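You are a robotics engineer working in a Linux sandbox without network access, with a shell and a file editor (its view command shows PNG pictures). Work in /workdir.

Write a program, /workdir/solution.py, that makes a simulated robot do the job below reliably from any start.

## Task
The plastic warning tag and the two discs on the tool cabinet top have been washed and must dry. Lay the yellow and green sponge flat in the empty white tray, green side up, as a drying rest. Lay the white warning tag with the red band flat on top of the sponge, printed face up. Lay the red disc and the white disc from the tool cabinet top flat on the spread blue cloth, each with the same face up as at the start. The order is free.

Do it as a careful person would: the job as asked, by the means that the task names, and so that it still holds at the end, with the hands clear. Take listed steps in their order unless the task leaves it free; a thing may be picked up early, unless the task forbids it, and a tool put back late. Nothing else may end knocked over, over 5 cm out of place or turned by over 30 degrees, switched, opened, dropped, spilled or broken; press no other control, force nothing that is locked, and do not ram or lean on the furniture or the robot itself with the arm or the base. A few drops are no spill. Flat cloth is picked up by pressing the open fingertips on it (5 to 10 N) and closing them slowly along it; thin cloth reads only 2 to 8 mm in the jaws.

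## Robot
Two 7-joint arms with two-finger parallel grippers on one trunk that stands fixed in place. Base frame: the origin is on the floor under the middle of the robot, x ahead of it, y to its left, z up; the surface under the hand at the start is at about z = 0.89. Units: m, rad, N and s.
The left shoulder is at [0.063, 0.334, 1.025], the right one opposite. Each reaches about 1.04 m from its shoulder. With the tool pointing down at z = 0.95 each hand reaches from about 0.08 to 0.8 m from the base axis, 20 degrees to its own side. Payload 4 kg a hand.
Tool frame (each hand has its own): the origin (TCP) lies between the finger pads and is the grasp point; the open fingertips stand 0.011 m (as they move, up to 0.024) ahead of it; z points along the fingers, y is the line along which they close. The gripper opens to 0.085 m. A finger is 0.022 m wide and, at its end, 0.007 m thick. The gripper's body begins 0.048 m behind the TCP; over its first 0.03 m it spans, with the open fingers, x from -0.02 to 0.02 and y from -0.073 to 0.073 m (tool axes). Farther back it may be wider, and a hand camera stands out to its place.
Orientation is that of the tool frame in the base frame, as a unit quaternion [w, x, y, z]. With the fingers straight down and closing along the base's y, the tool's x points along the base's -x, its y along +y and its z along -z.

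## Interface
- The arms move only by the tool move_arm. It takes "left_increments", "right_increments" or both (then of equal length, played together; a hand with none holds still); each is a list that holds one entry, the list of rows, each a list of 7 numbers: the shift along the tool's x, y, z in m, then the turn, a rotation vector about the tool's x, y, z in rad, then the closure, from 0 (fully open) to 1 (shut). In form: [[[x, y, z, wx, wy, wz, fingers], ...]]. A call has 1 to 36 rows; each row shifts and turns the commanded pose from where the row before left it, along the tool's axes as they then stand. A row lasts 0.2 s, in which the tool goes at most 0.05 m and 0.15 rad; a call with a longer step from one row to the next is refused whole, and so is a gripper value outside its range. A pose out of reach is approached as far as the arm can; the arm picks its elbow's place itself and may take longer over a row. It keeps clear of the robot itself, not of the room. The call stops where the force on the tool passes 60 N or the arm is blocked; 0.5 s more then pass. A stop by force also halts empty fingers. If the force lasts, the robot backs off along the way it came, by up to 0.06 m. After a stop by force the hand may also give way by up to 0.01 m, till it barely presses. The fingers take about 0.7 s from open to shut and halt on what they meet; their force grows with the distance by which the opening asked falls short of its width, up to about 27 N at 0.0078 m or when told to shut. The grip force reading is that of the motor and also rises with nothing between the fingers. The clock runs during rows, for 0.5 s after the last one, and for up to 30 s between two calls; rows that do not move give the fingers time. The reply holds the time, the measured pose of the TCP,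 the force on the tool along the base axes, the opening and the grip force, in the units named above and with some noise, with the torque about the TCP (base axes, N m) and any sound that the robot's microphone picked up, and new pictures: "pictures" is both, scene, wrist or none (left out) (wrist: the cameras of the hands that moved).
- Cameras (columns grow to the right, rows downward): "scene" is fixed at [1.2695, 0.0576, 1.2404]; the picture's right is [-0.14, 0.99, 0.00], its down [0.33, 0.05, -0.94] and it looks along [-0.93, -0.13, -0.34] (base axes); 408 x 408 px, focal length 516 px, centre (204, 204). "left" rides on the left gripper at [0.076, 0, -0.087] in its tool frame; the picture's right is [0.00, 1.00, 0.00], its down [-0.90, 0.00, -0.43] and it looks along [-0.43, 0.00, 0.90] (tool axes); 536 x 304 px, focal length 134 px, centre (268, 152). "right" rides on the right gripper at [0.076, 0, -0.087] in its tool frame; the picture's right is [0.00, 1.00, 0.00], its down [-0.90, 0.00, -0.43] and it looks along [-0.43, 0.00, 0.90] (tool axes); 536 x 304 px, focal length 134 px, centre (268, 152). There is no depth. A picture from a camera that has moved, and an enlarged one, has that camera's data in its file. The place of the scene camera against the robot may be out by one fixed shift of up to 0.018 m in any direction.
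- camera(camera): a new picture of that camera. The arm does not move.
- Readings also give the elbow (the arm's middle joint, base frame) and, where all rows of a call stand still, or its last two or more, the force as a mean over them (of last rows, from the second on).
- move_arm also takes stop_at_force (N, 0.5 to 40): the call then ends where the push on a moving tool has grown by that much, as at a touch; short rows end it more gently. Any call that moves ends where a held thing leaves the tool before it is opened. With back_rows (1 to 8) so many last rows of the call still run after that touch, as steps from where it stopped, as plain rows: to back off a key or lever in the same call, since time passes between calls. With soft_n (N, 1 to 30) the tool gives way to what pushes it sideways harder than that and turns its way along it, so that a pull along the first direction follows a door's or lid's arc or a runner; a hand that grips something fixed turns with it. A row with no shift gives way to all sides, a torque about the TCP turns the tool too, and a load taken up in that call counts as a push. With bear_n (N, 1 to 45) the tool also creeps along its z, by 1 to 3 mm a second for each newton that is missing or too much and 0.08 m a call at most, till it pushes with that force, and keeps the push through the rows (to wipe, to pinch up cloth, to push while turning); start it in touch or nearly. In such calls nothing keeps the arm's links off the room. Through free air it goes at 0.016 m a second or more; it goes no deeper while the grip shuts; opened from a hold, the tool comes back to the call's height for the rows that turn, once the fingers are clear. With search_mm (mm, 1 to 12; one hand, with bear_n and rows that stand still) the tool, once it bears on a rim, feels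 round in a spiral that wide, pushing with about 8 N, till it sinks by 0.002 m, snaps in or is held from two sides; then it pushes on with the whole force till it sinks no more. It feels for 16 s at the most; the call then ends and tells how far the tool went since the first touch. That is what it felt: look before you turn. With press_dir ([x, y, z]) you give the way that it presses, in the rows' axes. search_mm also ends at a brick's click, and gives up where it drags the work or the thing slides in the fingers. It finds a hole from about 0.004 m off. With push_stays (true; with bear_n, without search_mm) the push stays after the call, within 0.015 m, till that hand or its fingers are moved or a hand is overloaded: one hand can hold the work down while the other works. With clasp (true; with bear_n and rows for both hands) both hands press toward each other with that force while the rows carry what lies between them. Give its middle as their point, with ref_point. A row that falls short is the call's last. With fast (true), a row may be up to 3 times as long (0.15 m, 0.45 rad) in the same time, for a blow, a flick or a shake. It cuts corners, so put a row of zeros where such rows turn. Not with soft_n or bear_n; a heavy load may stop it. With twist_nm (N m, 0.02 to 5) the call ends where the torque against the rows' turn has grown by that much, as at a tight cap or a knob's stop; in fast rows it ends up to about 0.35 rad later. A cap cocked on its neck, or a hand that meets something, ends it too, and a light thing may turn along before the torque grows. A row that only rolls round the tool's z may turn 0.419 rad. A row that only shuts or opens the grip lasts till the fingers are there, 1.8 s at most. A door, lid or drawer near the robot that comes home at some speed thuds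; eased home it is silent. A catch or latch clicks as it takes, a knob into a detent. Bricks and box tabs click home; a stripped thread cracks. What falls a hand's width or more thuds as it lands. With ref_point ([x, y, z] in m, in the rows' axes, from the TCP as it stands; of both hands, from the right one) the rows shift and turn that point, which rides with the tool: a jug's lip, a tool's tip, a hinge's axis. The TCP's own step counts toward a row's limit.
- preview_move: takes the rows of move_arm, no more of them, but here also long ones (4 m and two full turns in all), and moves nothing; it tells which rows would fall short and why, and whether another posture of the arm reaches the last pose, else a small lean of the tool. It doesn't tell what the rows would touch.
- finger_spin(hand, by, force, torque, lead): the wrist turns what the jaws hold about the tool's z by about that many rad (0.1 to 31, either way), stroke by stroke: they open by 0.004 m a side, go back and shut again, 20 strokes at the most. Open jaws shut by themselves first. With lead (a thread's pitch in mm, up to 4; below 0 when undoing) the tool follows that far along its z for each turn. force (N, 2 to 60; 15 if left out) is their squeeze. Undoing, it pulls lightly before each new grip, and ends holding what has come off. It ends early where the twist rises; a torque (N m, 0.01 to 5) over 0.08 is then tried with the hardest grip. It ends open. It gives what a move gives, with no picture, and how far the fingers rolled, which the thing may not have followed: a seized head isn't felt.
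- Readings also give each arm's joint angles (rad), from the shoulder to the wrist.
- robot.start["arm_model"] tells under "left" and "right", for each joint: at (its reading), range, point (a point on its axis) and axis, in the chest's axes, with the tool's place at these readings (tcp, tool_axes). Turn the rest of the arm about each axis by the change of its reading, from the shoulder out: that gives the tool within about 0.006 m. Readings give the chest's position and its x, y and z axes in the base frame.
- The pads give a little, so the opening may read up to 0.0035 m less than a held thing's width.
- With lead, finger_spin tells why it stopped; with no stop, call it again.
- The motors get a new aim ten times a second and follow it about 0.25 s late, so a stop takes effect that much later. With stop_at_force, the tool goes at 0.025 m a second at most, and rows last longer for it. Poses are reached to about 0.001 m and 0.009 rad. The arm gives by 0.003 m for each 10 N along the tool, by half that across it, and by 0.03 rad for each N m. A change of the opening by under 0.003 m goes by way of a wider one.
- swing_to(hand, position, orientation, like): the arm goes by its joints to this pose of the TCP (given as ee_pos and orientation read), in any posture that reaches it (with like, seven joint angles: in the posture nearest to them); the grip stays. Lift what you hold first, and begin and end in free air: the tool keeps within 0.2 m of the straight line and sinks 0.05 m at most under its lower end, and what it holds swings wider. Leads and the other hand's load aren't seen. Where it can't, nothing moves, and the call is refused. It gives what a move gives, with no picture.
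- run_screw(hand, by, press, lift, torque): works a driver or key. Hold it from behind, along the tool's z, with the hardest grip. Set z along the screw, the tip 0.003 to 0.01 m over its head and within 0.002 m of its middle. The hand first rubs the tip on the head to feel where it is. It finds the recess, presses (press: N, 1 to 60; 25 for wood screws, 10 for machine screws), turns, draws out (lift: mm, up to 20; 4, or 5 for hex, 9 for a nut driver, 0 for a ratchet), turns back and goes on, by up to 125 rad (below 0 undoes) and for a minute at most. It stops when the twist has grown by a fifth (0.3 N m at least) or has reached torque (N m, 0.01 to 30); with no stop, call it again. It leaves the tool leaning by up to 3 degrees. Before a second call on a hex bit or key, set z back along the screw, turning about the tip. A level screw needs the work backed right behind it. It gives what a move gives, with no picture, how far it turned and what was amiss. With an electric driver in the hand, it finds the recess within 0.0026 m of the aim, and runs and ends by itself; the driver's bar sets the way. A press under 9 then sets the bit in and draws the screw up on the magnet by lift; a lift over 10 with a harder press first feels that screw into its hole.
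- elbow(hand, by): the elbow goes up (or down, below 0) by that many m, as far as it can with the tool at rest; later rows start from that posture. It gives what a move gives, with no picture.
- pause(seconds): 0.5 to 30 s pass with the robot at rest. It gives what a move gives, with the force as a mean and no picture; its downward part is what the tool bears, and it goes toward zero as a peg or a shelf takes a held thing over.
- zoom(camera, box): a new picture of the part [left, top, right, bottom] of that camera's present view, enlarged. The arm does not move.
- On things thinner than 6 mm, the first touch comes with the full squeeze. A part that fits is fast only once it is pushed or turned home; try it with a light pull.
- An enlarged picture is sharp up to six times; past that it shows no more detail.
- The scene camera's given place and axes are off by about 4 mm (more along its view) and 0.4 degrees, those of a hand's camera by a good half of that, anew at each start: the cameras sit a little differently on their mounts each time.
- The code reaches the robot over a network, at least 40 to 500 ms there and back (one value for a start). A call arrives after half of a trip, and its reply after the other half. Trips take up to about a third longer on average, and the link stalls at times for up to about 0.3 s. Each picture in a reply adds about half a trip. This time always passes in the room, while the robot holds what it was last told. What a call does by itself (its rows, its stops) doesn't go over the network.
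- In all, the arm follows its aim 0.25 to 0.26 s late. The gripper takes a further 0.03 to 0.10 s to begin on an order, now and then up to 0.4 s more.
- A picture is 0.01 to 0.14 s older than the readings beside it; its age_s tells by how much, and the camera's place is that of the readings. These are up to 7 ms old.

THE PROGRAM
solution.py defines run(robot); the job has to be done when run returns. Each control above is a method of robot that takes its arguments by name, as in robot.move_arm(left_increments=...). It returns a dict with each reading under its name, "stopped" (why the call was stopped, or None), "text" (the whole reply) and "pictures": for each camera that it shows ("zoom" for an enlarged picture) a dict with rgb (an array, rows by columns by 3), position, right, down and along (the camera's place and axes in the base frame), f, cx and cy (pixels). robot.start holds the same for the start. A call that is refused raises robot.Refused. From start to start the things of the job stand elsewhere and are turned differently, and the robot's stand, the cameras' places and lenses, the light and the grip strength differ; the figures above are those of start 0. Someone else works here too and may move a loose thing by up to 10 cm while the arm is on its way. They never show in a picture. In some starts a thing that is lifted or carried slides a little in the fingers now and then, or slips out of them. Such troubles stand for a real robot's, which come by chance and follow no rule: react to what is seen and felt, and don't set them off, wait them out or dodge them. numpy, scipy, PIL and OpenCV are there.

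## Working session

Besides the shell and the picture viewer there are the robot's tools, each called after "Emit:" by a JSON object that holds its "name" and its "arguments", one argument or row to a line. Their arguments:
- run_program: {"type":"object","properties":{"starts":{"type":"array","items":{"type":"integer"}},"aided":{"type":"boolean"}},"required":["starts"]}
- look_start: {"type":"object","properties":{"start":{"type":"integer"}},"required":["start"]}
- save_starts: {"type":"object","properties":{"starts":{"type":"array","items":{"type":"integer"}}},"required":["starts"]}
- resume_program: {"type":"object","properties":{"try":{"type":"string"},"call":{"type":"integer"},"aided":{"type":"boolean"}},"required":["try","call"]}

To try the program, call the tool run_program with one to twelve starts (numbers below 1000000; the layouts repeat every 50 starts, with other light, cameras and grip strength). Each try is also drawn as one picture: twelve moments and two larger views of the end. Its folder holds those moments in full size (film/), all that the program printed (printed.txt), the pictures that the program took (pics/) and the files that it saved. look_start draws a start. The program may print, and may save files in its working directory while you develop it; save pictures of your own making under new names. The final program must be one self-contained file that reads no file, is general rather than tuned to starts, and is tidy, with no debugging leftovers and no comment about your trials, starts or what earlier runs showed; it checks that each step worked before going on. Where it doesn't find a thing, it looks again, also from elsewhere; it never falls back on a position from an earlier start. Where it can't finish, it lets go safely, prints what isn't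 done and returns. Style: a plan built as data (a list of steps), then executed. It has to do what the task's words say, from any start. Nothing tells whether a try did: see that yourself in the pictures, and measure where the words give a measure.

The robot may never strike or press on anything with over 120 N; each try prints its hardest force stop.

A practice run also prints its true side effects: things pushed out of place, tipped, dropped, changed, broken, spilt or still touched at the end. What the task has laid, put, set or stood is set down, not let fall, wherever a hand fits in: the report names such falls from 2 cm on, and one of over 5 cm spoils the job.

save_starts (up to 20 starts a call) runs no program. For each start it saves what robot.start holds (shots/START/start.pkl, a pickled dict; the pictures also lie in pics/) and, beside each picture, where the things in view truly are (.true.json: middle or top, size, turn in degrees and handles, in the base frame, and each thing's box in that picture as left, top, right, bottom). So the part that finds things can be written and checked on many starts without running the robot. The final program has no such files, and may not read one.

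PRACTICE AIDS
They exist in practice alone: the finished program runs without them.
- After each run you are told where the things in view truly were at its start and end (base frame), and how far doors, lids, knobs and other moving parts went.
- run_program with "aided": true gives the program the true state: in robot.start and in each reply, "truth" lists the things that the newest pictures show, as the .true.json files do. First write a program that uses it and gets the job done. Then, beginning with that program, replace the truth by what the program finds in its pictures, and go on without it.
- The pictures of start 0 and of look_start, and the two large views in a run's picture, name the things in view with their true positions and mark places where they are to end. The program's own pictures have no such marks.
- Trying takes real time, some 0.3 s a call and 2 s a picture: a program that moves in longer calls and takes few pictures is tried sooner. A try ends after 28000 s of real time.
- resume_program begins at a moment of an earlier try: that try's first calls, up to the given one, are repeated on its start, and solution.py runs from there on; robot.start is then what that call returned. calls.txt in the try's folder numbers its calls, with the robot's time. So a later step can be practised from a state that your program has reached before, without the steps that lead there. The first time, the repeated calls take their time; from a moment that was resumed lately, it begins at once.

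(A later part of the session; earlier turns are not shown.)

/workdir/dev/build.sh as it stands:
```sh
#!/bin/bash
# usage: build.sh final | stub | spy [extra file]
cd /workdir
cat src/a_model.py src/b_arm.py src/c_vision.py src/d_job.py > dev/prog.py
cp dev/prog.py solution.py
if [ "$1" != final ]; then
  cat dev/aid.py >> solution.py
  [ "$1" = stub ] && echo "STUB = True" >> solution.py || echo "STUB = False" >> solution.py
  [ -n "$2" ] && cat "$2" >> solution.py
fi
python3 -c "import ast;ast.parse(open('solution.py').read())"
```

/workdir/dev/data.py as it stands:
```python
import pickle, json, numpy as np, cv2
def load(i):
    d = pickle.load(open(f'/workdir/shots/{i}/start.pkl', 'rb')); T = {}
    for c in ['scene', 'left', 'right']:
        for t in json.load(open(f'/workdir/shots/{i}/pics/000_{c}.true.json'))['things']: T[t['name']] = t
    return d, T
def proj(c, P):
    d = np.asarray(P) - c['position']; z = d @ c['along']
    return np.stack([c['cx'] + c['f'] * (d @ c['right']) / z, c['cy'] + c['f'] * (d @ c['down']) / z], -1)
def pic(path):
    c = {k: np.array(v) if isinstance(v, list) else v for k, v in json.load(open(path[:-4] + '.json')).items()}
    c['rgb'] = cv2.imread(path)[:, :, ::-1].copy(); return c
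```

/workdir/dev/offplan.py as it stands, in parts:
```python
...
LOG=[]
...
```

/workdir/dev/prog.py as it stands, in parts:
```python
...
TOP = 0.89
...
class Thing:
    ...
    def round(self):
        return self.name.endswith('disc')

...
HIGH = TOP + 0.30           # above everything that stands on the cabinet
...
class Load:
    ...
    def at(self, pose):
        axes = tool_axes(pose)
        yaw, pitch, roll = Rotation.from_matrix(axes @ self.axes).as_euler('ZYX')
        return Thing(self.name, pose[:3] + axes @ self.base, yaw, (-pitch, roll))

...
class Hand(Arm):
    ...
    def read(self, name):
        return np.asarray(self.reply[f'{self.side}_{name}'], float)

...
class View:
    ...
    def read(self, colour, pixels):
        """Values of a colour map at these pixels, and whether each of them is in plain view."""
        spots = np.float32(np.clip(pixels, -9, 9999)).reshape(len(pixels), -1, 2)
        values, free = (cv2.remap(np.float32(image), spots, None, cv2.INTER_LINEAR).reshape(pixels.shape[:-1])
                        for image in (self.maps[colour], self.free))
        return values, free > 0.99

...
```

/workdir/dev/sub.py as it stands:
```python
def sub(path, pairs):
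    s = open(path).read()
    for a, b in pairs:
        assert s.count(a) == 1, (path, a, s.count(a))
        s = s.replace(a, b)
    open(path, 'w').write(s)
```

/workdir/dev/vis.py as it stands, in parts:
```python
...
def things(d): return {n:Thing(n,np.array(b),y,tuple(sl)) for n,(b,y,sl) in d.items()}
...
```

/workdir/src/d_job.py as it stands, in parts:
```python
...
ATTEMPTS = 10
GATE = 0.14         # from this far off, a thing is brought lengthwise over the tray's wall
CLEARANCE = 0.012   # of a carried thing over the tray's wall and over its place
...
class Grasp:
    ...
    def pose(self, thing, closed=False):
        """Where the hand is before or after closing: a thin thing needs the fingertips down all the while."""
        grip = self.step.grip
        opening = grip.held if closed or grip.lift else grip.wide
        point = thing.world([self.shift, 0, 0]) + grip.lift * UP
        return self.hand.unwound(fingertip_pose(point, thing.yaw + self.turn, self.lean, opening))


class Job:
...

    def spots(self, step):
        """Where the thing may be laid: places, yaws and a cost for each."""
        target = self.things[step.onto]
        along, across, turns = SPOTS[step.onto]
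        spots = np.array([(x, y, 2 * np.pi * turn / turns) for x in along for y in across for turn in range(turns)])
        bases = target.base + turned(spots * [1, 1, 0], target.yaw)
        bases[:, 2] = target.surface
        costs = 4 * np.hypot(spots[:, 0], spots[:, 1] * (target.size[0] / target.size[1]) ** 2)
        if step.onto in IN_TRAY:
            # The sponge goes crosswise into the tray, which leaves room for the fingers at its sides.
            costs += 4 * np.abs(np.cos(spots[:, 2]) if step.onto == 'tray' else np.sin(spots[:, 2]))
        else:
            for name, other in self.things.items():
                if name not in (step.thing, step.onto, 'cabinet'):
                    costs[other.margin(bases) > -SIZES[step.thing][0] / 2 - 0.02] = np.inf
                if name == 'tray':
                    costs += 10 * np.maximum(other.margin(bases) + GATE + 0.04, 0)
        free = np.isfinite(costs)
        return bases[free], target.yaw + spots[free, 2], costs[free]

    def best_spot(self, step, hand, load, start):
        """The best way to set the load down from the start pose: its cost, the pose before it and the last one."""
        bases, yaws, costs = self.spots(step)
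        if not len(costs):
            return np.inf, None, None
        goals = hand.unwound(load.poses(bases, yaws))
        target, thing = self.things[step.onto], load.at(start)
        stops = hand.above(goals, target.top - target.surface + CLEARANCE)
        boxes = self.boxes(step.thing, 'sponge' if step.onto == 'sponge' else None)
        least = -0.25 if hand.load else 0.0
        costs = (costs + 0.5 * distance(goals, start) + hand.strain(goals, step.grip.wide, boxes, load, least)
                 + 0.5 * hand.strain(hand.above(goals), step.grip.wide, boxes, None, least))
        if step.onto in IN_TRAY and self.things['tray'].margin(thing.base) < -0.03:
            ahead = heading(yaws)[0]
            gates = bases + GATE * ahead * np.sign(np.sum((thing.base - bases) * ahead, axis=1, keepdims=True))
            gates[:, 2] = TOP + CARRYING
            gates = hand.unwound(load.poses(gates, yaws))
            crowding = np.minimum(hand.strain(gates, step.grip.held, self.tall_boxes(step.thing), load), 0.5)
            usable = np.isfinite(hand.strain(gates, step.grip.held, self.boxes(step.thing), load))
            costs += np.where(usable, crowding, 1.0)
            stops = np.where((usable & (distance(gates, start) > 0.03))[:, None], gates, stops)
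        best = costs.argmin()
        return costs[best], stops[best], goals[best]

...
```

Emit:
{"name": "run_program", "arguments": {
  "starts": [1002,1004,1005,1006,1007,1010,1011,1013,1015,1016,1018,1019]
}}

```text
start 1002: the program ran to its end; ended at 235 s after 117 calls; force stops 0; side effects: none; picture: runs/028_start1002/film.png
truly, at the start (base frame, m): sponge middle [0.511, 0.233, 0.906]; white stock tray top [0.378, -0.074, 0.893], turned -90.0 degrees; warning tag middle [0.614, 0.28, 0.891], turned 16.0 degrees; red disc middle [0.623, 0.113, 0.892], turned 173.0 degrees; microfibre cloth middle [0.623, -0.168, 0.893]; white disc middle [0.708, 0.084, 0.892], turned -22.0 degrees; spray bottle trigger middle [0.37, 0.319, 1.07], turned to -0.0 degrees (shut 0.0, open 20.0); spray bottle middle [0.38, 0.29, 1.002], turned -70.0 degrees; stock tray middle [0.378, -0.074, 0.905], turned -90.0 degrees
truly, at the end (base frame, m): sponge middle [0.38, -0.076, 0.91]; white stock tray top [0.378, -0.079, 0.893], turned -90.0 degrees; warning tag middle [0.377, -0.075, 0.927], turned 90.0 degrees; red disc middle [0.622, -0.168, 0.898], turned 141.0 degrees; microfibre cloth middle [0.624, -0.168, 0.893]; white disc middle [0.623, -0.097, 0.898], turned -83.0 degrees; spray bottle trigger middle [0.37, 0.319, 1.07], turned to -0.0 degrees (shut 0.0, open 20.0); spray bottle middle [0.38, 0.29, 1.002], turned -70.0 degrees; stock tray middle [0.378, -0.079, 0.905], turned -90.0 degrees
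truly, parts that move: spray bottle trigger turns from 0 (shut) to 20 (open) degrees: -0 at the start, -0 to -0 on the way, -0 at the end; emergency stop button slides from 0 (shut) to 8 (open) mm: 0 at the start, 0 to 0 on the way, 0 at the end; top tool cabinet drawer slides from 0 (shut) to 415 (open) mm: 0 at the start, 0 to 0 on the way, 0 at the end; count zero button slides from 0 (shut) to 4 (open) mm: -0 at the start, -0 to -0 on the way, -0 at the end; main switch turns from 0 (shut) to 90 (open) degrees: 90 at the start, 90 to 90 on the way, 90 at the end; lamp switch turns from 0 (shut) to 90 (open) degrees: 0 at the start, 0 to 0 on the way, 0 at the end
done: the red disc flat on the cloth
done: the white disc flat on the cloth
done: the sponge flat in the tray, green side up
done: the tag flat on the sponge, printed face up

start 1004: the program ran to its end; ended at 241 s after 122 calls; force stops 0; side effects: none; picture: runs/028_start1004/film.png
truly, at the start (base frame, m): sponge middle [0.594, 0.192, 0.906]; white stock tray top [0.411, 0.019, 0.893], turned 88.0 degrees; warning tag middle [0.718, 0.186, 0.891], turned -74.0 degrees; red disc middle [0.568, 0.025, 0.892], turned 100.0 degrees; microfibre cloth middle [0.623, -0.218, 0.893]; white disc middle [0.651, 0.058, 0.892], turned 121.0 degrees; spray bottle trigger middle [0.37, 0.269, 1.07], turned to -0.0 degrees (shut 0.0, open 20.0); spray bottle middle [0.38, 0.24, 1.002], turned -70.0 degrees; stock tray middle [0.411, 0.019, 0.905], turned 88.0 degrees
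truly, at the end (base frame, m): sponge middle [0.412, 0.02, 0.91]; white stock tray top [0.411, 0.019, 0.893], turned 88.0 degrees; warning tag middle [0.414, 0.021, 0.927], turned -94.0 degrees; red disc middle [0.657, -0.216, 0.898], turned 98.0 degrees; microfibre cloth middle [0.623, -0.218, 0.893]; white disc middle [0.658, -0.15, 0.898], turned 119.0 degrees; spray bottle middle [0.38, 0.24, 1.002], turned -70.0 degrees; stock tray middle [0.411, 0.019, 0.905], turned 88.0 degrees
truly, parts that move: spray bottle trigger turns from 0 (shut) to 20 (open) degrees: -0 at the start, -0 to -0 on the way, -0 at the end; top tool cabinet drawer slides from 0 (shut) to 415 (open) mm: 0 at the start, 0 to 0 on the way, 0 at the end; second tool cabinet drawer slides from 0 (shut) to 415 (open) mm: 0 at the start, 0 to 0 on the way, 0 at the end; third tool cabinet drawer slides from 0 (shut) to 415 (open) mm: 0 at the start, 0 to 0 on the way, 0 at the end; main switch turns from 0 (shut) to 90 (open) degrees: 90 at the start, 90 to 90 on the way, 90 at the end; emergency stop button slides from 0 (shut) to 8 (open) mm: 0 at the start, 0 to 0 on the way, 0 at the end
setback: the left hand stopped in row 12 (left hand): the held thing left the tool; the commanded pose is now the measured one
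done: the red disc flat on the cloth
done: the white disc flat on the cloth
done: the sponge flat in the tray, green side up
done: the tag flat on the sponge, printed face up

start 1005: the program ran to its end; ended at 291 s after 150 calls; force stops 0; side effects: none; picture: runs/028_start1005/film.png
truly, at the start (base frame, m): sponge middle [0.588, 0.244, 0.906]; white stock tray top [0.41, 0.02, 0.893], turned 90.0 degrees; warning tag middle [0.73, 0.287, 0.891], turned 22.0 degrees; red disc middle [0.68, 0.061, 0.892], turned 36.0 degrees; microfibre cloth middle [0.623, -0.168, 0.893]; white disc middle [0.752, 0.071, 0.892], turned -34.0 degrees; spray bottle trigger middle [0.37, 0.319, 1.07], turned to -0.0 degrees (shut 0.0, open 20.0); spray bottle middle [0.38, 0.29, 1.002], turned -70.0 degrees; stock tray middle [0.41, 0.02, 0.905], turned 90.0 degrees
truly, at the end (base frame, m): sponge middle [0.408, 0.019, 0.91]; white stock tray top [0.41, 0.019, 0.893], turned 90.0 degrees; warning tag middle [0.405, 0.022, 0.927], turned 90.0 degrees; red disc middle [0.655, -0.171, 0.898], turned 35.0 degrees; microfibre cloth middle [0.624, -0.168, 0.893]; white disc middle [0.659, -0.096, 0.898], turned -37.0 degrees; spray bottle middle [0.38, 0.29, 1.002], turned -70.0 degrees; stock tray middle [0.41, 0.019, 0.905], turned 90.0 degrees
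truly, parts that move: spray bottle trigger turns from 0 (shut) to 20 (open) degrees: -0 at the start, -0 to -0 on the way, -0 at the end; emergency stop button slides from 0 (shut) to 8 (open) mm: 0 at the start, 0 to 0 on the way, 0 at the end; top tool cabinet drawer slides from 0 (shut) to 415 (open) mm: 0 at the start, 0 to 0 on the way, 0 at the end; parts scale tare button slides from 0 (shut) to 2 (open) mm: -0 at the start, -0 to -0 on the way, -0 at the end; main switch turns from 0 (shut) to 90 (open) degrees: 90 at the start, 90 to 90 on the way, 90 at the end; lamp switch turns from 0 (shut) to 90 (open) degrees: 0 at the start, 0 to 0 on the way, 0 at the end
setback: the left hand stopped in row 14 (left hand): the held thing left the tool; the commanded pose is now the measured one
setback: the left hand stopped in row 7 (left hand): the held thing left the tool; the commanded pose is now the measured one
done: the red disc flat on the cloth
done: the white disc flat on the cloth
done: the sponge flat in the tray, green side up
done: the tag flat on the sponge, printed face up

start 1006: the program ran to its end; ended at 186 s after 100 calls; force stops 0; side effects: none; picture: runs/028_start1006/film.png
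truly, at the start (base frame, m): sponge middle [0.635, 0.284, 0.906]; white stock tray top [0.396, -0.169, 0.893], turned -85.0 degrees; warning tag middle [0.688, 0.138, 0.891], turned -52.0 degrees; red disc middle [0.541, 0.059, 0.892], turned -4.0 degrees; microfibre cloth middle [0.624, -0.218, 0.893]; white disc middle [0.688, 0.015, 0.892], turned 68.0 degrees; spray bottle trigger middle [0.369, 0.269, 1.07], turned to -0.0 degrees (shut 0.0, open 20.0); spray bottle middle [0.38, 0.24, 1.002], turned -70.0 degrees; stock tray middle [0.396, -0.169, 0.905], turned -85.0 degrees
truly, at the end (base frame, m): sponge middle [0.398, -0.173, 0.91]; white stock tray top [0.397, -0.173, 0.893], turned -85.0 degrees; warning tag middle [0.399, -0.169, 0.927], turned -86.0 degrees; red disc middle [0.663, -0.216, 0.898], turned -7.0 degrees; microfibre cloth middle [0.624, -0.219, 0.893]; white disc middle [0.664, -0.15, 0.898], turned 64.0 degrees; spray bottle trigger middle [0.369, 0.269, 1.07], turned to -0.0 degrees (shut 0.0, open 20.0); spray bottle middle [0.38, 0.24, 1.002], turned -70.0 degrees; stock tray middle [0.397, -0.173, 0.905], turned -85.0 degrees
truly, parts that move: spray bottle trigger turns from 0 (shut) to 20 (open) degrees: -0 at the start, -0 to -0 on the way, -0 at the end; top tool cabinet drawer slides from 0 (shut) to 415 (open) mm: 0 at the start, 0 to 0 on the way, 0 at the end; emergency stop button slides from 0 (shut) to 8 (open) mm: 0 at the start, 0 to 0 on the way, 0 at the end; main switch turns from 0 (shut) to 90 (open) degrees: 90 at the start, 90 to 90 on the way, 90 at the end
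done: the red disc flat on the cloth
done: the white disc flat on the cloth
done: the sponge flat in the tray, green side up
done: the tag flat on the sponge, printed face up

start 1007: the program ran to its end; ended at 194 s after 95 calls; force stops 0; side effects: none; picture: runs/028_start1007/film.png
truly, at the start (base frame, m): sponge middle [0.607, 0.236, 0.906]; white stock tray top [0.39, -0.092, 0.893], turned -89.0 degrees; warning tag middle [0.731, 0.176, 0.891], turned -8.0 degrees; red disc middle [0.536, -0.083, 0.892], turned 35.0 degrees; microfibre cloth middle [0.623, -0.268, 0.893]; white disc middle [0.6, -0.07, 0.892], turned -86.0 degrees; stock tray middle [0.39, -0.092, 0.905], turned -89.0 degrees; spray bottle trigger middle [0.37, 0.219, 1.07], turned to -0.0 degrees (shut 0.0, open 20.0); spray bottle middle [0.38, 0.19, 1.002], turned -70.0 degrees
truly, at the end (base frame, m): sponge middle [0.391, -0.092, 0.91]; white stock tray top [0.39, -0.092, 0.893], turned -89.0 degrees; warning tag middle [0.392, -0.098, 0.927], turned 92.0 degrees; red disc middle [0.659, -0.272, 0.898], turned 33.0 degrees; microfibre cloth middle [0.624, -0.268, 0.893]; white disc middle [0.658, -0.2, 0.898], turned -88.0 degrees; spray bottle trigger middle [0.37, 0.219, 1.07], turned to -0.0 degrees (shut 0.0, open 20.0); spray bottle middle [0.38, 0.19, 1.002], turned -70.0 degrees; stock tray middle [0.39, -0.092, 0.905], turned -89.0 degrees; top tool cabinet drawer middle [0.653, -0.08, 0.776], slid to 0.0 (shut 0.0, open 0.415)
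truly, parts that move: spray bottle trigger turns from 0 (shut) to 20 (open) degrees: -0 at the start, -0 to -0 on the way, -0 at the end; top tool cabinet drawer slides from 0 (shut) to 415 (open) mm: 0 at the start, 0 to 0 on the way, 0 at the end; second tool cabinet drawer slides from 0 (shut) to 415 (open) mm: 0 at the start, 0 to 0 on the way, 0 at the end; third tool cabinet drawer slides from 0 (shut) to 415 (open) mm: 0 at the start, 0 to 0 on the way, 0 at the end; emergency stop button slides from 0 (shut) to 8 (open) mm: 0 at the start, 0 to 0 on the way, 0 at the end; main switch turns from 0 (shut) to 90 (open) degrees: 90 at the start, 90 to 90 on the way, 90 at the end
setback: the left hand stopped in row 12 (left hand): the held thing left the tool; the commanded pose is now the measured one
done: the red disc flat on the cloth
done: the white disc flat on the cloth
done: the sponge flat in the tray, green side up
done: the tag flat on the sponge, printed face up

start 1010: the program ran to its end; ended at 197 s after 108 calls; force stops 0; side effects: none; picture: runs/028_start1010/film.png
truly, at the start (base frame, m): sponge middle [0.733, 0.191, 0.906]; white stock tray top [0.418, -0.207, 0.893], turned 91.0 degrees; warning tag middle [0.693, 0.051, 0.891], turned -11.0 degrees; red disc middle [0.592, -0.044, 0.892], turned 14.0 degrees; microfibre cloth middle [0.674, -0.268, 0.893]; white disc middle [0.712, -0.098, 0.892], turned 78.0 degrees; stock tray middle [0.418, -0.207, 0.905], turned 91.0 degrees; spray bottle trigger middle [0.419, 0.219, 1.07], turned to -0.0 degrees (shut 0.0, open 20.0); spray bottle middle [0.43, 0.19, 1.002], turned -70.0 degrees
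truly, at the end (base frame, m): sponge middle [0.413, -0.209, 0.91]; white stock tray top [0.417, -0.21, 0.893], turned 91.0 degrees; warning tag middle [0.419, -0.208, 0.927], turned 91.0 degrees; red disc middle [0.671, -0.268, 0.898], turned 14.0 degrees; microfibre cloth middle [0.674, -0.268, 0.893]; white disc middle [0.679, -0.198, 0.898], turned 75.0 degrees; spray bottle trigger middle [0.419, 0.219, 1.07], turned to -0.0 degrees (shut 0.0, open 20.0); spray bottle middle [0.43, 0.19, 1.002], turned -70.0 degrees; stock tray middle [0.417, -0.21, 0.905], turned 91.0 degrees
truly, parts that move: spray bottle trigger turns from 0 (shut) to 20 (open) degrees: -0 at the start, -0 to -0 on the way, -0 at the end; top tool cabinet drawer slides from 0 (shut) to 415 (open) mm: 0 at the start, 0 to 0 on the way, 0 at the end; second tool cabinet drawer slides from 0 (shut) to 415 (open) mm: 0 at the start, 0 to 0 on the way, 0 at the end
done: the red disc flat on the cloth
done: the white disc flat on the cloth
done: the sponge flat in the tray, green side up
done: the tag flat on the sponge, printed face up

start 1011: the program ran to its end; ended at 178 s after 107 calls; force stops 0; side effects: none; picture: runs/028_start1011/film.png
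truly, at the start (base frame, m): sponge middle [0.535, 0.153, 0.906]; white stock tray top [0.382, -0.064, 0.893], turned -95.0 degrees; warning tag middle [0.682, 0.069, 0.891], turned -78.0 degrees; red disc middle [0.535, 0.034, 0.892], turned -7.0 degrees; microfibre cloth middle [0.624, -0.268, 0.893]; white disc middle [0.743, -0.013, 0.892], turned -139.0 degrees; spray bottle trigger middle [0.369, 0.219, 1.07], turned to -0.0 degrees (shut 0.0, open 20.0); spray bottle middle [0.38, 0.19, 1.002], turned -70.0 degrees; stock tray middle [0.382, -0.064, 0.905], turned -95.0 degrees; top tool cabinet drawer middle [0.653, -0.08, 0.776], slid to 0.0 (shut 0.0, open 0.415)
truly, at the end (base frame, m): sponge middle [0.383, -0.065, 0.91]; white stock tray top [0.382, -0.063, 0.893], turned -95.0 degrees; warning tag middle [0.381, -0.065, 0.927], turned -96.0 degrees; red disc middle [0.63, -0.268, 0.898], turned -9.0 degrees; microfibre cloth middle [0.624, -0.268, 0.893]; white disc middle [0.628, -0.201, 0.898], turned -141.0 degrees; spray bottle trigger middle [0.369, 0.219, 1.07], turned to -0.0 degrees (shut 0.0, open 20.0); spray bottle middle [0.38, 0.19, 1.002], turned -70.0 degrees; stock tray middle [0.382, -0.063, 0.905], turned -95.0 degrees; top tool cabinet drawer middle [0.653, -0.08, 0.776], slid to 0.0 (shut 0.0, open 0.415)
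truly, parts that move: spray bottle trigger turns from 0 (shut) to 20 (open) degrees: -0 at the start, -0 to -0 on the way, -0 at the end; top tool cabinet drawer slides from 0 (shut) to 415 (open) mm: 0 at the start, 0 to 0 on the way, 0 at the end; second tool cabinet drawer slides from 0 (shut) to 415 (open) mm: 0 at the start, 0 to 0 on the way, 0 at the end; emergency stop button slides from 0 (shut) to 8 (open) mm: 0 at the start, 0 to 0 on the way, 0 at the end
done: the red disc flat on the cloth
done: the white disc flat on the cloth
done: the sponge flat in the tray, green side up
done: the tag flat on the sponge, printed face up

start 1013: the program ran to its end; ended at 224 s after 110 calls; force stops 0; side effects: none; picture: runs/028_start1013/film.png
truly, at the start (base frame, m): sponge middle [0.598, 0.256, 0.906]; white stock tray top [0.41, -0.03, 0.893], turned 90.0 degrees; warning tag middle [0.707, -0.032, 0.891], turned 95.0 degrees; red disc middle [0.584, 0.02, 0.892], turned -59.0 degrees; microfibre cloth middle [0.624, -0.218, 0.893]; white disc middle [0.72, 0.077, 0.892], turned 106.0 degrees; spray bottle trigger middle [0.369, 0.269, 1.07], turned to -0.0 degrees (shut 0.0, open 20.0); stock tray middle [0.41, -0.03, 0.905], turned 90.0 degrees; spray bottle middle [0.38, 0.24, 1.002], turned -70.0 degrees
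truly, at the end (base frame, m): sponge middle [0.412, -0.031, 0.91]; white stock tray top [0.41, -0.032, 0.893], turned 90.0 degrees; warning tag middle [0.412, -0.029, 0.927], turned 90.0 degrees; red disc middle [0.661, -0.226, 0.898], turned -60.0 degrees; microfibre cloth middle [0.624, -0.218, 0.893]; white disc middle [0.661, -0.15, 0.898], turned 44.0 degrees; spray bottle trigger middle [0.369, 0.269, 1.07], turned to -0.0 degrees (shut 0.0, open 20.0); spray bottle middle [0.38, 0.24, 1.002], turned -70.0 degrees; stock tray middle [0.41, -0.032, 0.905], turned 90.0 degrees
truly, parts that move: spray bottle trigger turns from 0 (shut) to 20 (open) degrees: -0 at the start, -0 to -0 on the way, -0 at the end; top tool cabinet drawer slides from 0 (shut) to 415 (open) mm: 0 at the start, 0 to 0 on the way, 0 at the end; second tool cabinet drawer slides from 0 (shut) to 415 (open) mm: 0 at the start, 0 to 0 on the way, 0 at the end; third tool cabinet drawer slides from 0 (shut) to 415 (open) mm: 0 at the start, 0 to 0 on the way, 0 at the end
done: the red disc flat on the cloth
done: the white disc flat on the cloth
done: the sponge flat in the tray, green side up
done: the tag flat on the sponge, printed face up

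start 1015: the program ran to its end; ended at 185 s after 104 calls; force stops 0; side effects: none; picture: runs/028_start1015/film.png
truly, at the start (base frame, m): sponge middle [0.622, 0.258, 0.906]; white stock tray top [0.41, -0.03, 0.893], turned 90.0 degrees; warning tag middle [0.615, 0.085, 0.891], turned -108.0 degrees; red disc middle [0.592, -0.037, 0.892], turned -108.0 degrees; microfibre cloth middle [0.623, -0.218, 0.893]; white disc middle [0.7, -0.039, 0.892], turned 129.0 degrees; stock tray middle [0.41, -0.03, 0.905], turned 90.0 degrees; spray bottle trigger middle [0.37, 0.269, 1.07], turned to -0.0 degrees (shut 0.0, open 20.0); spray bottle middle [0.38, 0.24, 1.002], turned -70.0 degrees
truly, at the end (base frame, m): sponge middle [0.411, -0.032, 0.91]; white stock tray top [0.41, -0.033, 0.893], turned 90.0 degrees; warning tag middle [0.411, -0.029, 0.927], turned -90.0 degrees; red disc middle [0.66, -0.219, 0.898], turned -111.0 degrees; microfibre cloth middle [0.623, -0.218, 0.893]; white disc middle [0.66, -0.15, 0.898], turned 126.0 degrees; spray bottle trigger middle [0.37, 0.269, 1.07], turned to -0.0 degrees (shut 0.0, open 20.0); spray bottle middle [0.38, 0.24, 1.002], turned -70.0 degrees; stock tray middle [0.41, -0.033, 0.905], turned 90.0 degrees
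truly, parts that move: spray bottle trigger turns from 0 (shut) to 20 (open) degrees: -0 at the start, -0 to -0 on the way, -0 at the end; top tool cabinet drawer slides from 0 (shut) to 415 (open) mm: 0 at the start, 0 to 0 on the way, 0 at the end; emergency stop button slides from 0 (shut) to 8 (open) mm: 0 at the start, 0 to 0 on the way, 0 at the end; main switch turns from 0 (shut) to 90 (open) degrees: 90 at the start, 90 to 90 on the way, 90 at the end
done: the red disc flat on the cloth
done: the white disc flat on the cloth
done: the sponge flat in the tray, green side up
done: the tag flat on the sponge, printed face up

start 1016: the program ran to its end; ended at 207 s after 113 calls; force stops 0; side effects: none; picture: runs/028_start1016/film.png
truly, at the start (base frame, m): sponge middle [0.504, 0.178, 0.906]; white stock tray top [0.372, -0.081, 0.893], turned -87.0 degrees; warning tag middle [0.703, 0.033, 0.891], turned -86.0 degrees; red disc middle [0.528, -0.058, 0.892], turned 36.0 degrees; microfibre cloth middle [0.623, -0.268, 0.893]; white disc middle [0.714, -0.055, 0.892], turned 9.0 degrees; spray bottle trigger middle [0.37, 0.219, 1.07], turned to -0.0 degrees (shut 0.0, open 20.0); spray bottle middle [0.38, 0.19, 1.002], turned -70.0 degrees; stock tray middle [0.372, -0.081, 0.905], turned -87.0 degrees
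truly, at the end (base frame, m): sponge middle [0.376, -0.081, 0.91]; white stock tray top [0.372, -0.081, 0.893], turned -87.0 degrees; warning tag middle [0.375, -0.081, 0.927], turned -87.0 degrees; red disc middle [0.623, -0.272, 0.898], turned 31.0 degrees; microfibre cloth middle [0.624, -0.269, 0.893]; white disc middle [0.692, -0.271, 0.898], turned 6.0 degrees; spray bottle trigger middle [0.37, 0.219, 1.07], turned to -0.0 degrees (shut 0.0, open 20.0); spray bottle middle [0.38, 0.19, 1.002], turned -70.0 degrees; stock tray middle [0.372, -0.081, 0.905], turned -87.0 degrees; top tool cabinet drawer middle [0.653, -0.08, 0.776], slid to 0.0 (shut 0.0, open 0.415)
truly, parts that move: spray bottle trigger turns from 0 (shut) to 20 (open) degrees: -0 at the start, -0 to -0 on the way, -0 at the end; top tool cabinet drawer slides from 0 (shut) to 415 (open) mm: 0 at the start, 0 to 0 on the way, 0 at the end; emergency stop button slides from 0 (shut) to 8 (open) mm: 0 at the start, 0 to 0 on the way, 0 at the end; parts scale tare button slides from 0 (shut) to 2 (open) mm: -0 at the start, -0 to -0 on the way, -0 at the end
setback: the red disc is not where it was
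done: the red disc flat on the cloth
done: the white disc flat on the cloth
done: the sponge flat in the tray, green side up
done: the tag flat on the sponge, printed face up

start 1018: the program ran to its end; ended at 250 s after 120 calls; force stops 0; side effects: none; picture: runs/028_start1018/film.png
truly, at the start (base frame, m): sponge middle [0.728, 0.213, 0.906]; white stock tray top [0.41, -0.03, 0.893], turned 90.0 degrees; warning tag middle [0.676, 0.106, 0.891], turned 19.0 degrees; red disc middle [0.557, -0.051, 0.892], turned 90.0 degrees; microfibre cloth middle [0.624, -0.218, 0.893]; white disc middle [0.702, -0.041, 0.892], turned 117.0 degrees; spray bottle trigger middle [0.369, 0.269, 1.07], turned to -0.0 degrees (shut 0.0, open 20.0); spray bottle middle [0.38, 0.24, 1.002], turned -70.0 degrees; stock tray middle [0.41, -0.03, 0.905], turned 90.0 degrees
truly, at the end (base frame, m): sponge middle [0.408, -0.028, 0.91]; white stock tray top [0.41, -0.026, 0.893], turned 90.0 degrees; warning tag middle [0.408, -0.029, 0.927], turned 90.0 degrees; red disc middle [0.658, -0.22, 0.898], turned 87.0 degrees; microfibre cloth middle [0.623, -0.218, 0.893]; white disc middle [0.659, -0.153, 0.898], turned 114.0 degrees; spray bottle trigger middle [0.369, 0.269, 1.07], turned to -0.0 degrees (shut 0.0, open 20.0); spray bottle middle [0.38, 0.24, 1.002], turned -70.0 degrees; stock tray middle [0.41, -0.026, 0.905], turned 90.0 degrees
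truly, parts that move: spray bottle trigger turns from 0 (shut) to 20 (open) degrees: -0 at the start, -0 to -0 on the way, -0 at the end; top tool cabinet drawer slides from 0 (shut) to 415 (open) mm: 0 at the start, 0 to 0 on the way, 0 at the end
setback: the left hand stopped in row 15 (left hand): the held thing left the tool; the commanded pose is now the measured one
done: the red disc flat on the cloth
done: the white disc flat on the cloth
done: the sponge flat in the tray, green side up
done: the tag flat on the sponge, printed face up

start 1019: the program ran to its end; ended at 194 s after 114 calls; force stops 0; side effects: none; picture: runs/028_start1019/film.png
truly, at the start (base frame, m): sponge middle [0.56, 0.074, 0.906]; white stock tray top [0.41, -0.08, 0.893], turned 90.0 degrees; warning tag middle [0.696, 0.191, 0.891], turned -21.0 degrees; red disc middle [0.595, -0.021, 0.892], turned -35.0 degrees; microfibre cloth middle [0.623, -0.268, 0.893]; white disc middle [0.721, -0.001, 0.892], turned 102.0 degrees; spray bottle trigger middle [0.37, 0.219, 1.07], turned to -0.0 degrees (shut 0.0, open 20.0); spray bottle middle [0.38, 0.19, 1.002], turned -70.0 degrees; stock tray middle [0.41, -0.08, 0.905], turned 90.0 degrees
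truly, at the end (base frame, m): sponge middle [0.413, -0.08, 0.91]; white stock tray top [0.41, -0.08, 0.893], turned 90.0 degrees; warning tag middle [0.412, -0.08, 0.927], turned -90.0 degrees; red disc middle [0.656, -0.27, 0.898], turned -37.0 degrees; microfibre cloth middle [0.624, -0.269, 0.893]; white disc middle [0.662, -0.199, 0.898], turned 102.0 degrees; spray bottle trigger middle [0.37, 0.219, 1.07], turned to -0.0 degrees (shut 0.0, open 20.0); spray bottle middle [0.38, 0.19, 1.002], turned -70.0 degrees; stock tray middle [0.41, -0.08, 0.905], turned 90.0 degrees; top tool cabinet drawer middle [0.653, -0.08, 0.776], slid to 0.0 (shut 0.0, open 0.415)
truly, parts that move: spray bottle trigger turns from 0 (shut) to 20 (open) degrees: -0 at the start, -0 to -0 on the way, -0 at the end; top tool cabinet drawer slides from 0 (shut) to 415 (open) mm: 0 at the start, 0 to 0 on the way, 0 at the end; main switch turns from 0 (shut) to 90 (open) degrees: 90 at the start, 90 to 90 on the way, 90 at the end
setback: the white disc is not where it was
done: the red disc flat on the cloth
done: the white disc flat on the cloth
done: the sponge flat in the tray, green side up
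done: the tag flat on the sponge, printed face up
```

```bash
cd /workdir; cat dev/offplan.py; cat dev/lay.py | head -30; ls shots | wc -l
```

```text
import sys,time; sys.path.insert(0,'/workdir/dev')
from data import load
exec(open('/workdir/dev/prog.py').read()); exec(open('/workdir/dev/aid.py').read())
class R: pass
LOG=[]
def follow(self,chain,step,opening=None,**o):
    LOG.append((self,self.pose,chain)); self.pose=chain[-1]
    if opening: self.opening=opening
Hand.follow=follow
for i in map(int,sys.argv[1:]) if len(sys.argv)>1 else range(40):
    d,T=load(i); r=R(); r.start=d; job=Job(r); job.things=true_things(T.values())
    if i==32: job.things['tray']=Thing('tray',np.array([.79,.03,TOP]),np.pi/2); job.things['bottle']=Thing('bottle',np.array([.82,-.24,TOP]),np.radians(-70)); 
    b=job.things['bottle'].base; job.things['cabinet']=Thing('cabinet',b+([.16,-.27,0] if b[0]<.6 else [-.16,.27,0]),np.pi/2)
    for h in job.hands: h.pose[2]=HIGH
    s=f'{i:2d}'; t0=time.time()
    for x,y,yaw in OUTLOOKS[:2 if i%5 else 4]:
        for h in job.hands: job.travel(h,h.unwound([x,h.sign*y,HIGH,h.sign*yaw,0]))
    for st in PLAN:
        th=job.things[st.thing]; c0,g=job.best_grasp(st,th); s+=f' | {st.thing[:3]}'
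        if c0>DETOUR+1:
            c1,sh=job.best_slide(st,th); s+=f' ({c0:.1f}>{c1:.1f})'
            if c1+DETOUR<c0: th=job.things[st.thing]=replace(th,base=th.base+sh); c0,g=job.best_grasp(st,th); s+='SLIDE'
        if g is None: s+=' NONE'; continue
        h=g.hand; job.park(job.other(h),job.things[st.onto])
        try:
            job.travel(h,h.above(g.pose(th)),st.grip.wide)
            p=g.pose(th,True); h.load=Load.between(th,p,st.grip.sag); h.pose=h.above(p,CARRYING+st.grip.sag); h.opening=st.grip.tight; LOG.clear()
            for turn in range(5):
                c,stop,goal=job.best_spot(st,h,h.load,h.pose)
                if turn and distance(stop,h.pose)<.008 and distance(stop,goal)<.06: break
                job.travel(h,stop)
            s+=f" {h.side[0]} {np.degrees(g.lean):3.0f} {g.shift*1e3:3.0f} c{c0:.1f} r{''.join(str(len(l[2])) for l in LOG)} z{(max(h.load.at(x).base[2] for x in LOG[0][2])-TOP)*1e3:2.0f} L{sum(np.linalg.norm(np.diff(np.vstack([l[1],l[2]])[:,:3],axis=0),axis=1).sum() for l in LOG)*100:2.0f}"
            job.things[st.thing]=h.load.at(goal); h.load=None; h.pose=h.above(goal)
            if st.onto=='tray': s+=f" a{np.degrees(wrap(job.things['sponge'].yaw-job.things['tray'].yaw,np.pi)):.0f}"
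            if not job.done(st): s+=' NOTDONE'
        except Setback as e: s+=' '+str(e); h.load=None
    print(s,f'{time.time()-t0:.1f}s',flush=True)
import sys; sys.path.insert(0,'/workdir/dev')
from data import *
for i in range(40):
    d,T=load(i)
    s=f'{i:2d} '
    for n,k in [('stock tray','T'),('microfibre cloth','C'),('sponge','S'),('warning tag','G'),('red disc','R'),('white disc','W'),('spray bottle','B')]:
        if n in T:
            c=T[n]['centre']; s+=f"{k}({c[0]:.2f},{c[1]:+.2f}" + (f",{T[n].get('yaw',0):4.0f}" if k in 'TSGC' else '')+') '
        else: s+=k+'(--) '
    print(s, 'L',np.round(d['left_ee_pos'],2),'R',np.round(d['right_ee_pos'],2))
40
```

```bash
cd /workdir; python3 - <<'EOF'
s=open('dev/offplan.py').read()
s=s.replace("    for h in job.hands: h.pose[2]=HIGH\n","""    if i!=32:
        import os
        C=job.things['cabinet'].base; N=np.array([float(os.environ.get('CX',.66)),-C[1],TOP])
        job.things={n:replace(t,base=np.array([*(N-(t.base-C))[:2],t.base[2]]),yaw=t.yaw+np.pi) for n,t in job.things.items()}
    for h in job.hands: h.pose[2]=HIGH
""").replace("s=f'{i:2d}';","s=f'{i:2d} T{job.things[\"tray\"].base[:2].round(2)}';")
s=s.replace("s+=f\" {h.side[0]} {np.degrees(g.lean):3.0f} {g.shift*1e3:3.0f} c{c0:.1f} r{''.join(str(len(l[2])) for l in LOG)} z{(max(h.load.at(x).base[2] for x in LOG[0][2])-TOP)*1e3:2.0f} L{sum(np.linalg.norm(np.diff(np.vstack([l[1],l[2]])[:,:3],axis=0),axis=1).sum() for l in LOG)*100:2.0f}\"","s+=f' {h.side[0]} c{c0:.1f}'")
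open('dev/offmirror.py','w').write(s)
EOF
nproc; (for k in 0 1 2 3; do OMP_NUM_THREADS=1 python3 dev/offmirror.py $(seq $((k*10)) $((k*10+9))) > /tmp/m$k.txt 2>&1 & done; wait); cat /tmp/m[0-3].txt
```

```text
2
 0 T[0.79 0.03] | red r c0.8 | whi l c0.6 | spo l c1.0 a90 | tag l c2.9 43.2s
 1 T[0.82 0.17] | red l c0.3 | whi l c0.6 | spo l c1.5 a-90 | tag l c1.6 14.9s
 2 T[0.82 0.07] | red r c0.6 | whi l c0.5 | spo (5.7>3.5) r c5.7 a-60 | tag (5.8>5.6) l c5.8 115.2s
 3 T[0.79 0.03] | red l c0.5 | whi l c0.6 | spo l c1.0 a90 | tag l c1.6 14.6s
 4 T[ 0.79 -0.02] | red r c0.7 | whi l c0.6 | spo r c1.1 a90 | tag r c1.7 12.6s
 5 T[ 0.79 -0.02] | red l c0.5 | whi l c0.6 | spo r c1.2 a90 | tag r c1.5 9.6s
 6 T[0.8  0.17] | red r c0.8 | whi l c0.5 | spo l c3.6 a-90 | tag l c1.2 14.2s
 7 T[0.81 0.09] | red l c0.5 | whi l c0.6 | spo l c1.7 a-90 | tag l c1.7 7.4s
 8 T[0.79 0.03] | red l c0.5 | whi l c0.6 | spo r c1.3 a-90 | tag r c1.7 6.0s
 9 T[0.79 0.03] | red l c0.5 | whi l c0.6 | spo r c1.3 a90 | tag r c1.7 10.5s
10 T[0.83 0.21] | red l c0.4 | whi l c0.5 | spo l c1.6 a90 | tag l c1.7 19.4s
11 T[0.82 0.06] | red l c0.8 | whi l c0.6 | spo l c1.2 a-90 | tag l c2.0 14.8s
12 T[0.8  0.01] | red l c0.8 | whi l c0.6 | spo r c1.3 a90 | tag r c1.7 15.3s
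13 T[0.79 0.03] | red l c0.5 | whi l c0.6 | spo r c1.4 a-90 | tag r c1.7 31.7s
14 T[0.79 0.03] | red l c0.6 | whi l c0.5 | spo l c1.1 a90 | tag l c1.6 15.2s
15 T[0.79 0.03] | red l c0.5 | whi l c0.5 | spo r c1.3 a90 | tag r c1.7 36.4s
16 T[0.83 0.08] | red l c0.6 | whi l c0.6 | spo l c2.2 a-90 | tag (inf>inf) NONE 61.2s
17 T[0.82 0.04] | red l c0.5 | whi l c0.7 | spo l c1.6 a-90 | tag l c2.8 9.9s
18 T[0.79 0.03] | red l c0.5 | whi l c0.5 | spo l c1.2 a-90 | tag l c1.5 13.2s
19 T[0.79 0.08] | red l c0.5 | whi l c0.6 | spo l c1.0 a-90 | tag l c1.1 9.7s
20 T[0.79 0.03] | red r c0.8 | whi l c0.6 | spo r c1.3 a-90 | tag r c1.8 16.3s
21 T[ 0.79 -0.02] | red l c0.5 | whi l c0.6 | spo r c1.2 a-90 | tag r c1.4 13.6s
22 T[ 0.79 -0.02] | red r c0.6 | whi l c0.6 | spo r c1.4 a-90 | tag r c1.8 17.8s
23 T[0.81 0.1 ] | red l c0.8 | whi l c1.0 | spo l c2.2 a-90 | tag l c1.8 15.7s
24 T[0.79 0.03] | red l c0.7 | whi l c0.6 | spo r c1.3 a90 | tag r c1.7 13.3s
25 T[ 0.8  -0.05] | red r c0.7 | whi l c0.6 | spo r c1.1 a-90 | tag r c1.3 37.9s
26 T[0.81 0.08] | red l c0.4 | whi l c0.6 | spo l c1.1 a-90 | tag l c1.9 36.4s
27 T[0.79 0.03] | red l c0.5 | whi l c0.6 | spo r c1.3 a-90 | tag r c1.8 13.0s
28 T[0.81 0.19] | red l c0.5 | whi l c0.6 | spo (inf>1.8)SLIDE l c1.5 a-90 | tag l c1.2 65.8s
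29 T[0.79 0.08] | red l c0.5 | whi l c0.6 | spo l c1.1 a-90 | tag l c1.0 7.6s
30 T[0.79 0.03] | red l c0.5 | whi l c0.6 | spo r c1.3 a-90 | tag r c1.8 14.4s
31 T[0.79 0.08] | red l c0.8 | whi l c0.6 | spo l c1.1 a-90 | tag l c1.5 16.4s
32 T[0.79 0.03] | red l c0.6 | whi l c0.6 | spo r c1.3 a-90 | tag r c1.8 15.3s
33 T[0.8  0.13] | red l c0.7 | whi l c0.5 | spo l c1.2 a-90 | tag l c1.3 14.1s
34 T[0.79 0.03] | red l c0.7 | whi l c0.6 | spo r c1.5 a90 | tag r c2.2 37.4s
35 T[0.79 0.03] | red l c0.5 | whi l c0.6 | spo r c1.3 a-90 | tag r c1.8 14.7s
36 T[0.79 0.08] | red l c0.8 | whi l c0.6 | spo l c1.7 a-90 | tag l c1.1 15.1s
37 T[0.8  0.16] | red l c0.8 | whi l c0.6 | spo l c1.5 a90 | tag l c1.3 34.0s
38 T[0.79 0.03] | red l c0.5 | whi l c0.7 | spo r c1.3 a90 | tag r c1.8 12.7s
39 T[ 0.79 -0.02] | red r c0.8 | whi r c0.6 | spo r c1.1 a90 | tag r c1.4 15.0s
```

```bash
cd /workdir; cat > /tmp/e4.py <<'EOF'
exec(open('dev/sub.py').read())
sub('src/d_job.py', [
("""            costs += 4 * np.abs(np.cos(spots[:, 2]) if step.onto == 'tray' else np.sin(spots[:, 2]))
""", """            costs += 4 * np.abs(np.cos(spots[:, 2]) if step.onto == 'tray' else np.sin(spots[:, 2]))
            # In a distant tray it goes toward a shoulder, so that the tag can be brought there too.
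            spans = [np.linalg.norm(bases - hand.shoulder, axis=1) for hand in self.hands]
            stretch = 30 * np.maximum(np.min(spans, axis=0) - EASY_REACH, 0)
            costs += stretch - stretch.min()
"""),
("""GATE = 0.14 """, """EASY_REACH = 0.78   # from the shoulder to a thing on the top
GATE = 0.14 """),
])
EOF
python3 /tmp/e4.py; dev/build.sh final; (OMP_NUM_THREADS=1 python3 dev/offmirror.py 2 10 17 32 > /tmp/m0.txt 2>&1 & OMP_NUM_THREADS=1 python3 dev/offmirror.py 16 0 11 26 > /tmp/m1.txt 2>&1; wait); cat /tmp/m[01].txt
```

```text
 2 T[0.82 0.07] | red r c0.6 | whi l c0.5 | spo (6.7>4.5) r c6.7 a-60 | tag (5.8>5.6) l c5.8 49.4s
10 T[0.83 0.21] | red l c0.4 | whi l c0.5 | spo l c1.9 a90 | tag l c1.4 9.0s
17 T[0.82 0.04] | red l c0.5 | whi l c0.7 | spo l c1.6 a-90 | tag l c1.8 5.8s
32 T[0.79 0.03] | red l c0.6 | whi l c0.6 | spo r c1.9 a-90 | tag r c1.8 6.0s
16 T[0.83 0.08] | red l c0.6 | whi l c0.6 | spo l c2.6 a-90 | tag l c1.9 5.8s
 0 T[0.79 0.03] | red r c0.8 | whi l c0.6 | spo l c1.5 a-90 | tag l c2.4 17.5s
11 T[0.82 0.06] | red l c0.8 | whi l c0.6 | spo l c1.4 a-90 | tag l c1.8 6.0s
26 T[0.81 0.08] | red l c0.4 | whi l c0.6 | spo l c1.4 a-90 | tag l c1.6 16.5s
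```

```bash
cd /workdir; cat > /tmp/e5.py <<'EOF'
exec(open('dev/sub.py').read())
sub('src/d_job.py', [
("""            # In a distant tray it goes toward a shoulder, so that the tag can be brought there too.
            spans = [np.linalg.norm(bases - hand.shoulder, axis=1) for hand in self.hands]
""", """            # In a distant tray it goes toward the shoulder, so that the tag can be brought there too.
"""),
("""            stretch = 30 * np.maximum(np.min(spans, axis=0) - EASY_REACH, 0)
""", """            stretch = 30 * np.maximum(np.linalg.norm(bases - hand.shoulder, axis=1) - EASY_REACH, 0)
"""),
("    def spots(self, step):\n", "    def spots(self, step, hand):\n"),
("Where the thing may be laid: places", "Where this hand may lay the thing: places"),
("self.spots(step)", "self.spots(step, hand)"),
])
EOF
python3 /tmp/e5.py; dev/build.sh final; (OMP_NUM_THREADS=1 python3 dev/offmirror.py 2 10 17 32 23 > /tmp/m0.txt 2>&1 & OMP_NUM_THREADS=1 python3 dev/offmirror.py 16 0 11 26 6 > /tmp/m1.txt 2>&1; wait); cat /tmp/m[01].txt
```

```text
 2 T[0.82 0.07] | red r c0.6 | whi l c0.5 | spo (5.8>3.5) r c5.8 a-60 | tag (5.8>5.6) l c5.8 48.8s
10 T[0.83 0.21] | red l c0.4 | whi l c0.5 | spo l c1.9 a90 | tag l c1.4 7.7s
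17 T[0.82 0.04] | red l c0.5 | whi l c0.7 | spo l c1.6 a-90 | tag l c1.8 5.7s
32 T[0.79 0.03] | red l c0.6 | whi l c0.6 | spo r c1.3 a-90 | tag r c1.8 5.0s
23 T[0.81 0.1 ] | red l c0.8 | whi l c1.0 | spo l c2.5 a-90 | tag l c1.5 6.4s
16 T[0.83 0.08] | red l c0.6 | whi l c0.6 | spo l c2.6 a-90 | tag l c1.9 5.1s
 0 T[0.79 0.03] | red r c0.8 | whi l c0.6 | spo r c1.3 a-90 | tag r c2.8 17.2s
11 T[0.82 0.06] | red l c0.8 | whi l c0.6 | spo l c1.4 a-90 | tag l c1.8 5.9s
26 T[0.81 0.08] | red l c0.4 | whi l c0.6 | spo l c1.4 a-90 | tag l c1.6 13.2s
 6 T[0.8  0.17] | red r c0.8 | whi l c0.5 | spo l c3.6 a-90 | tag l c1.2 6.2s
```

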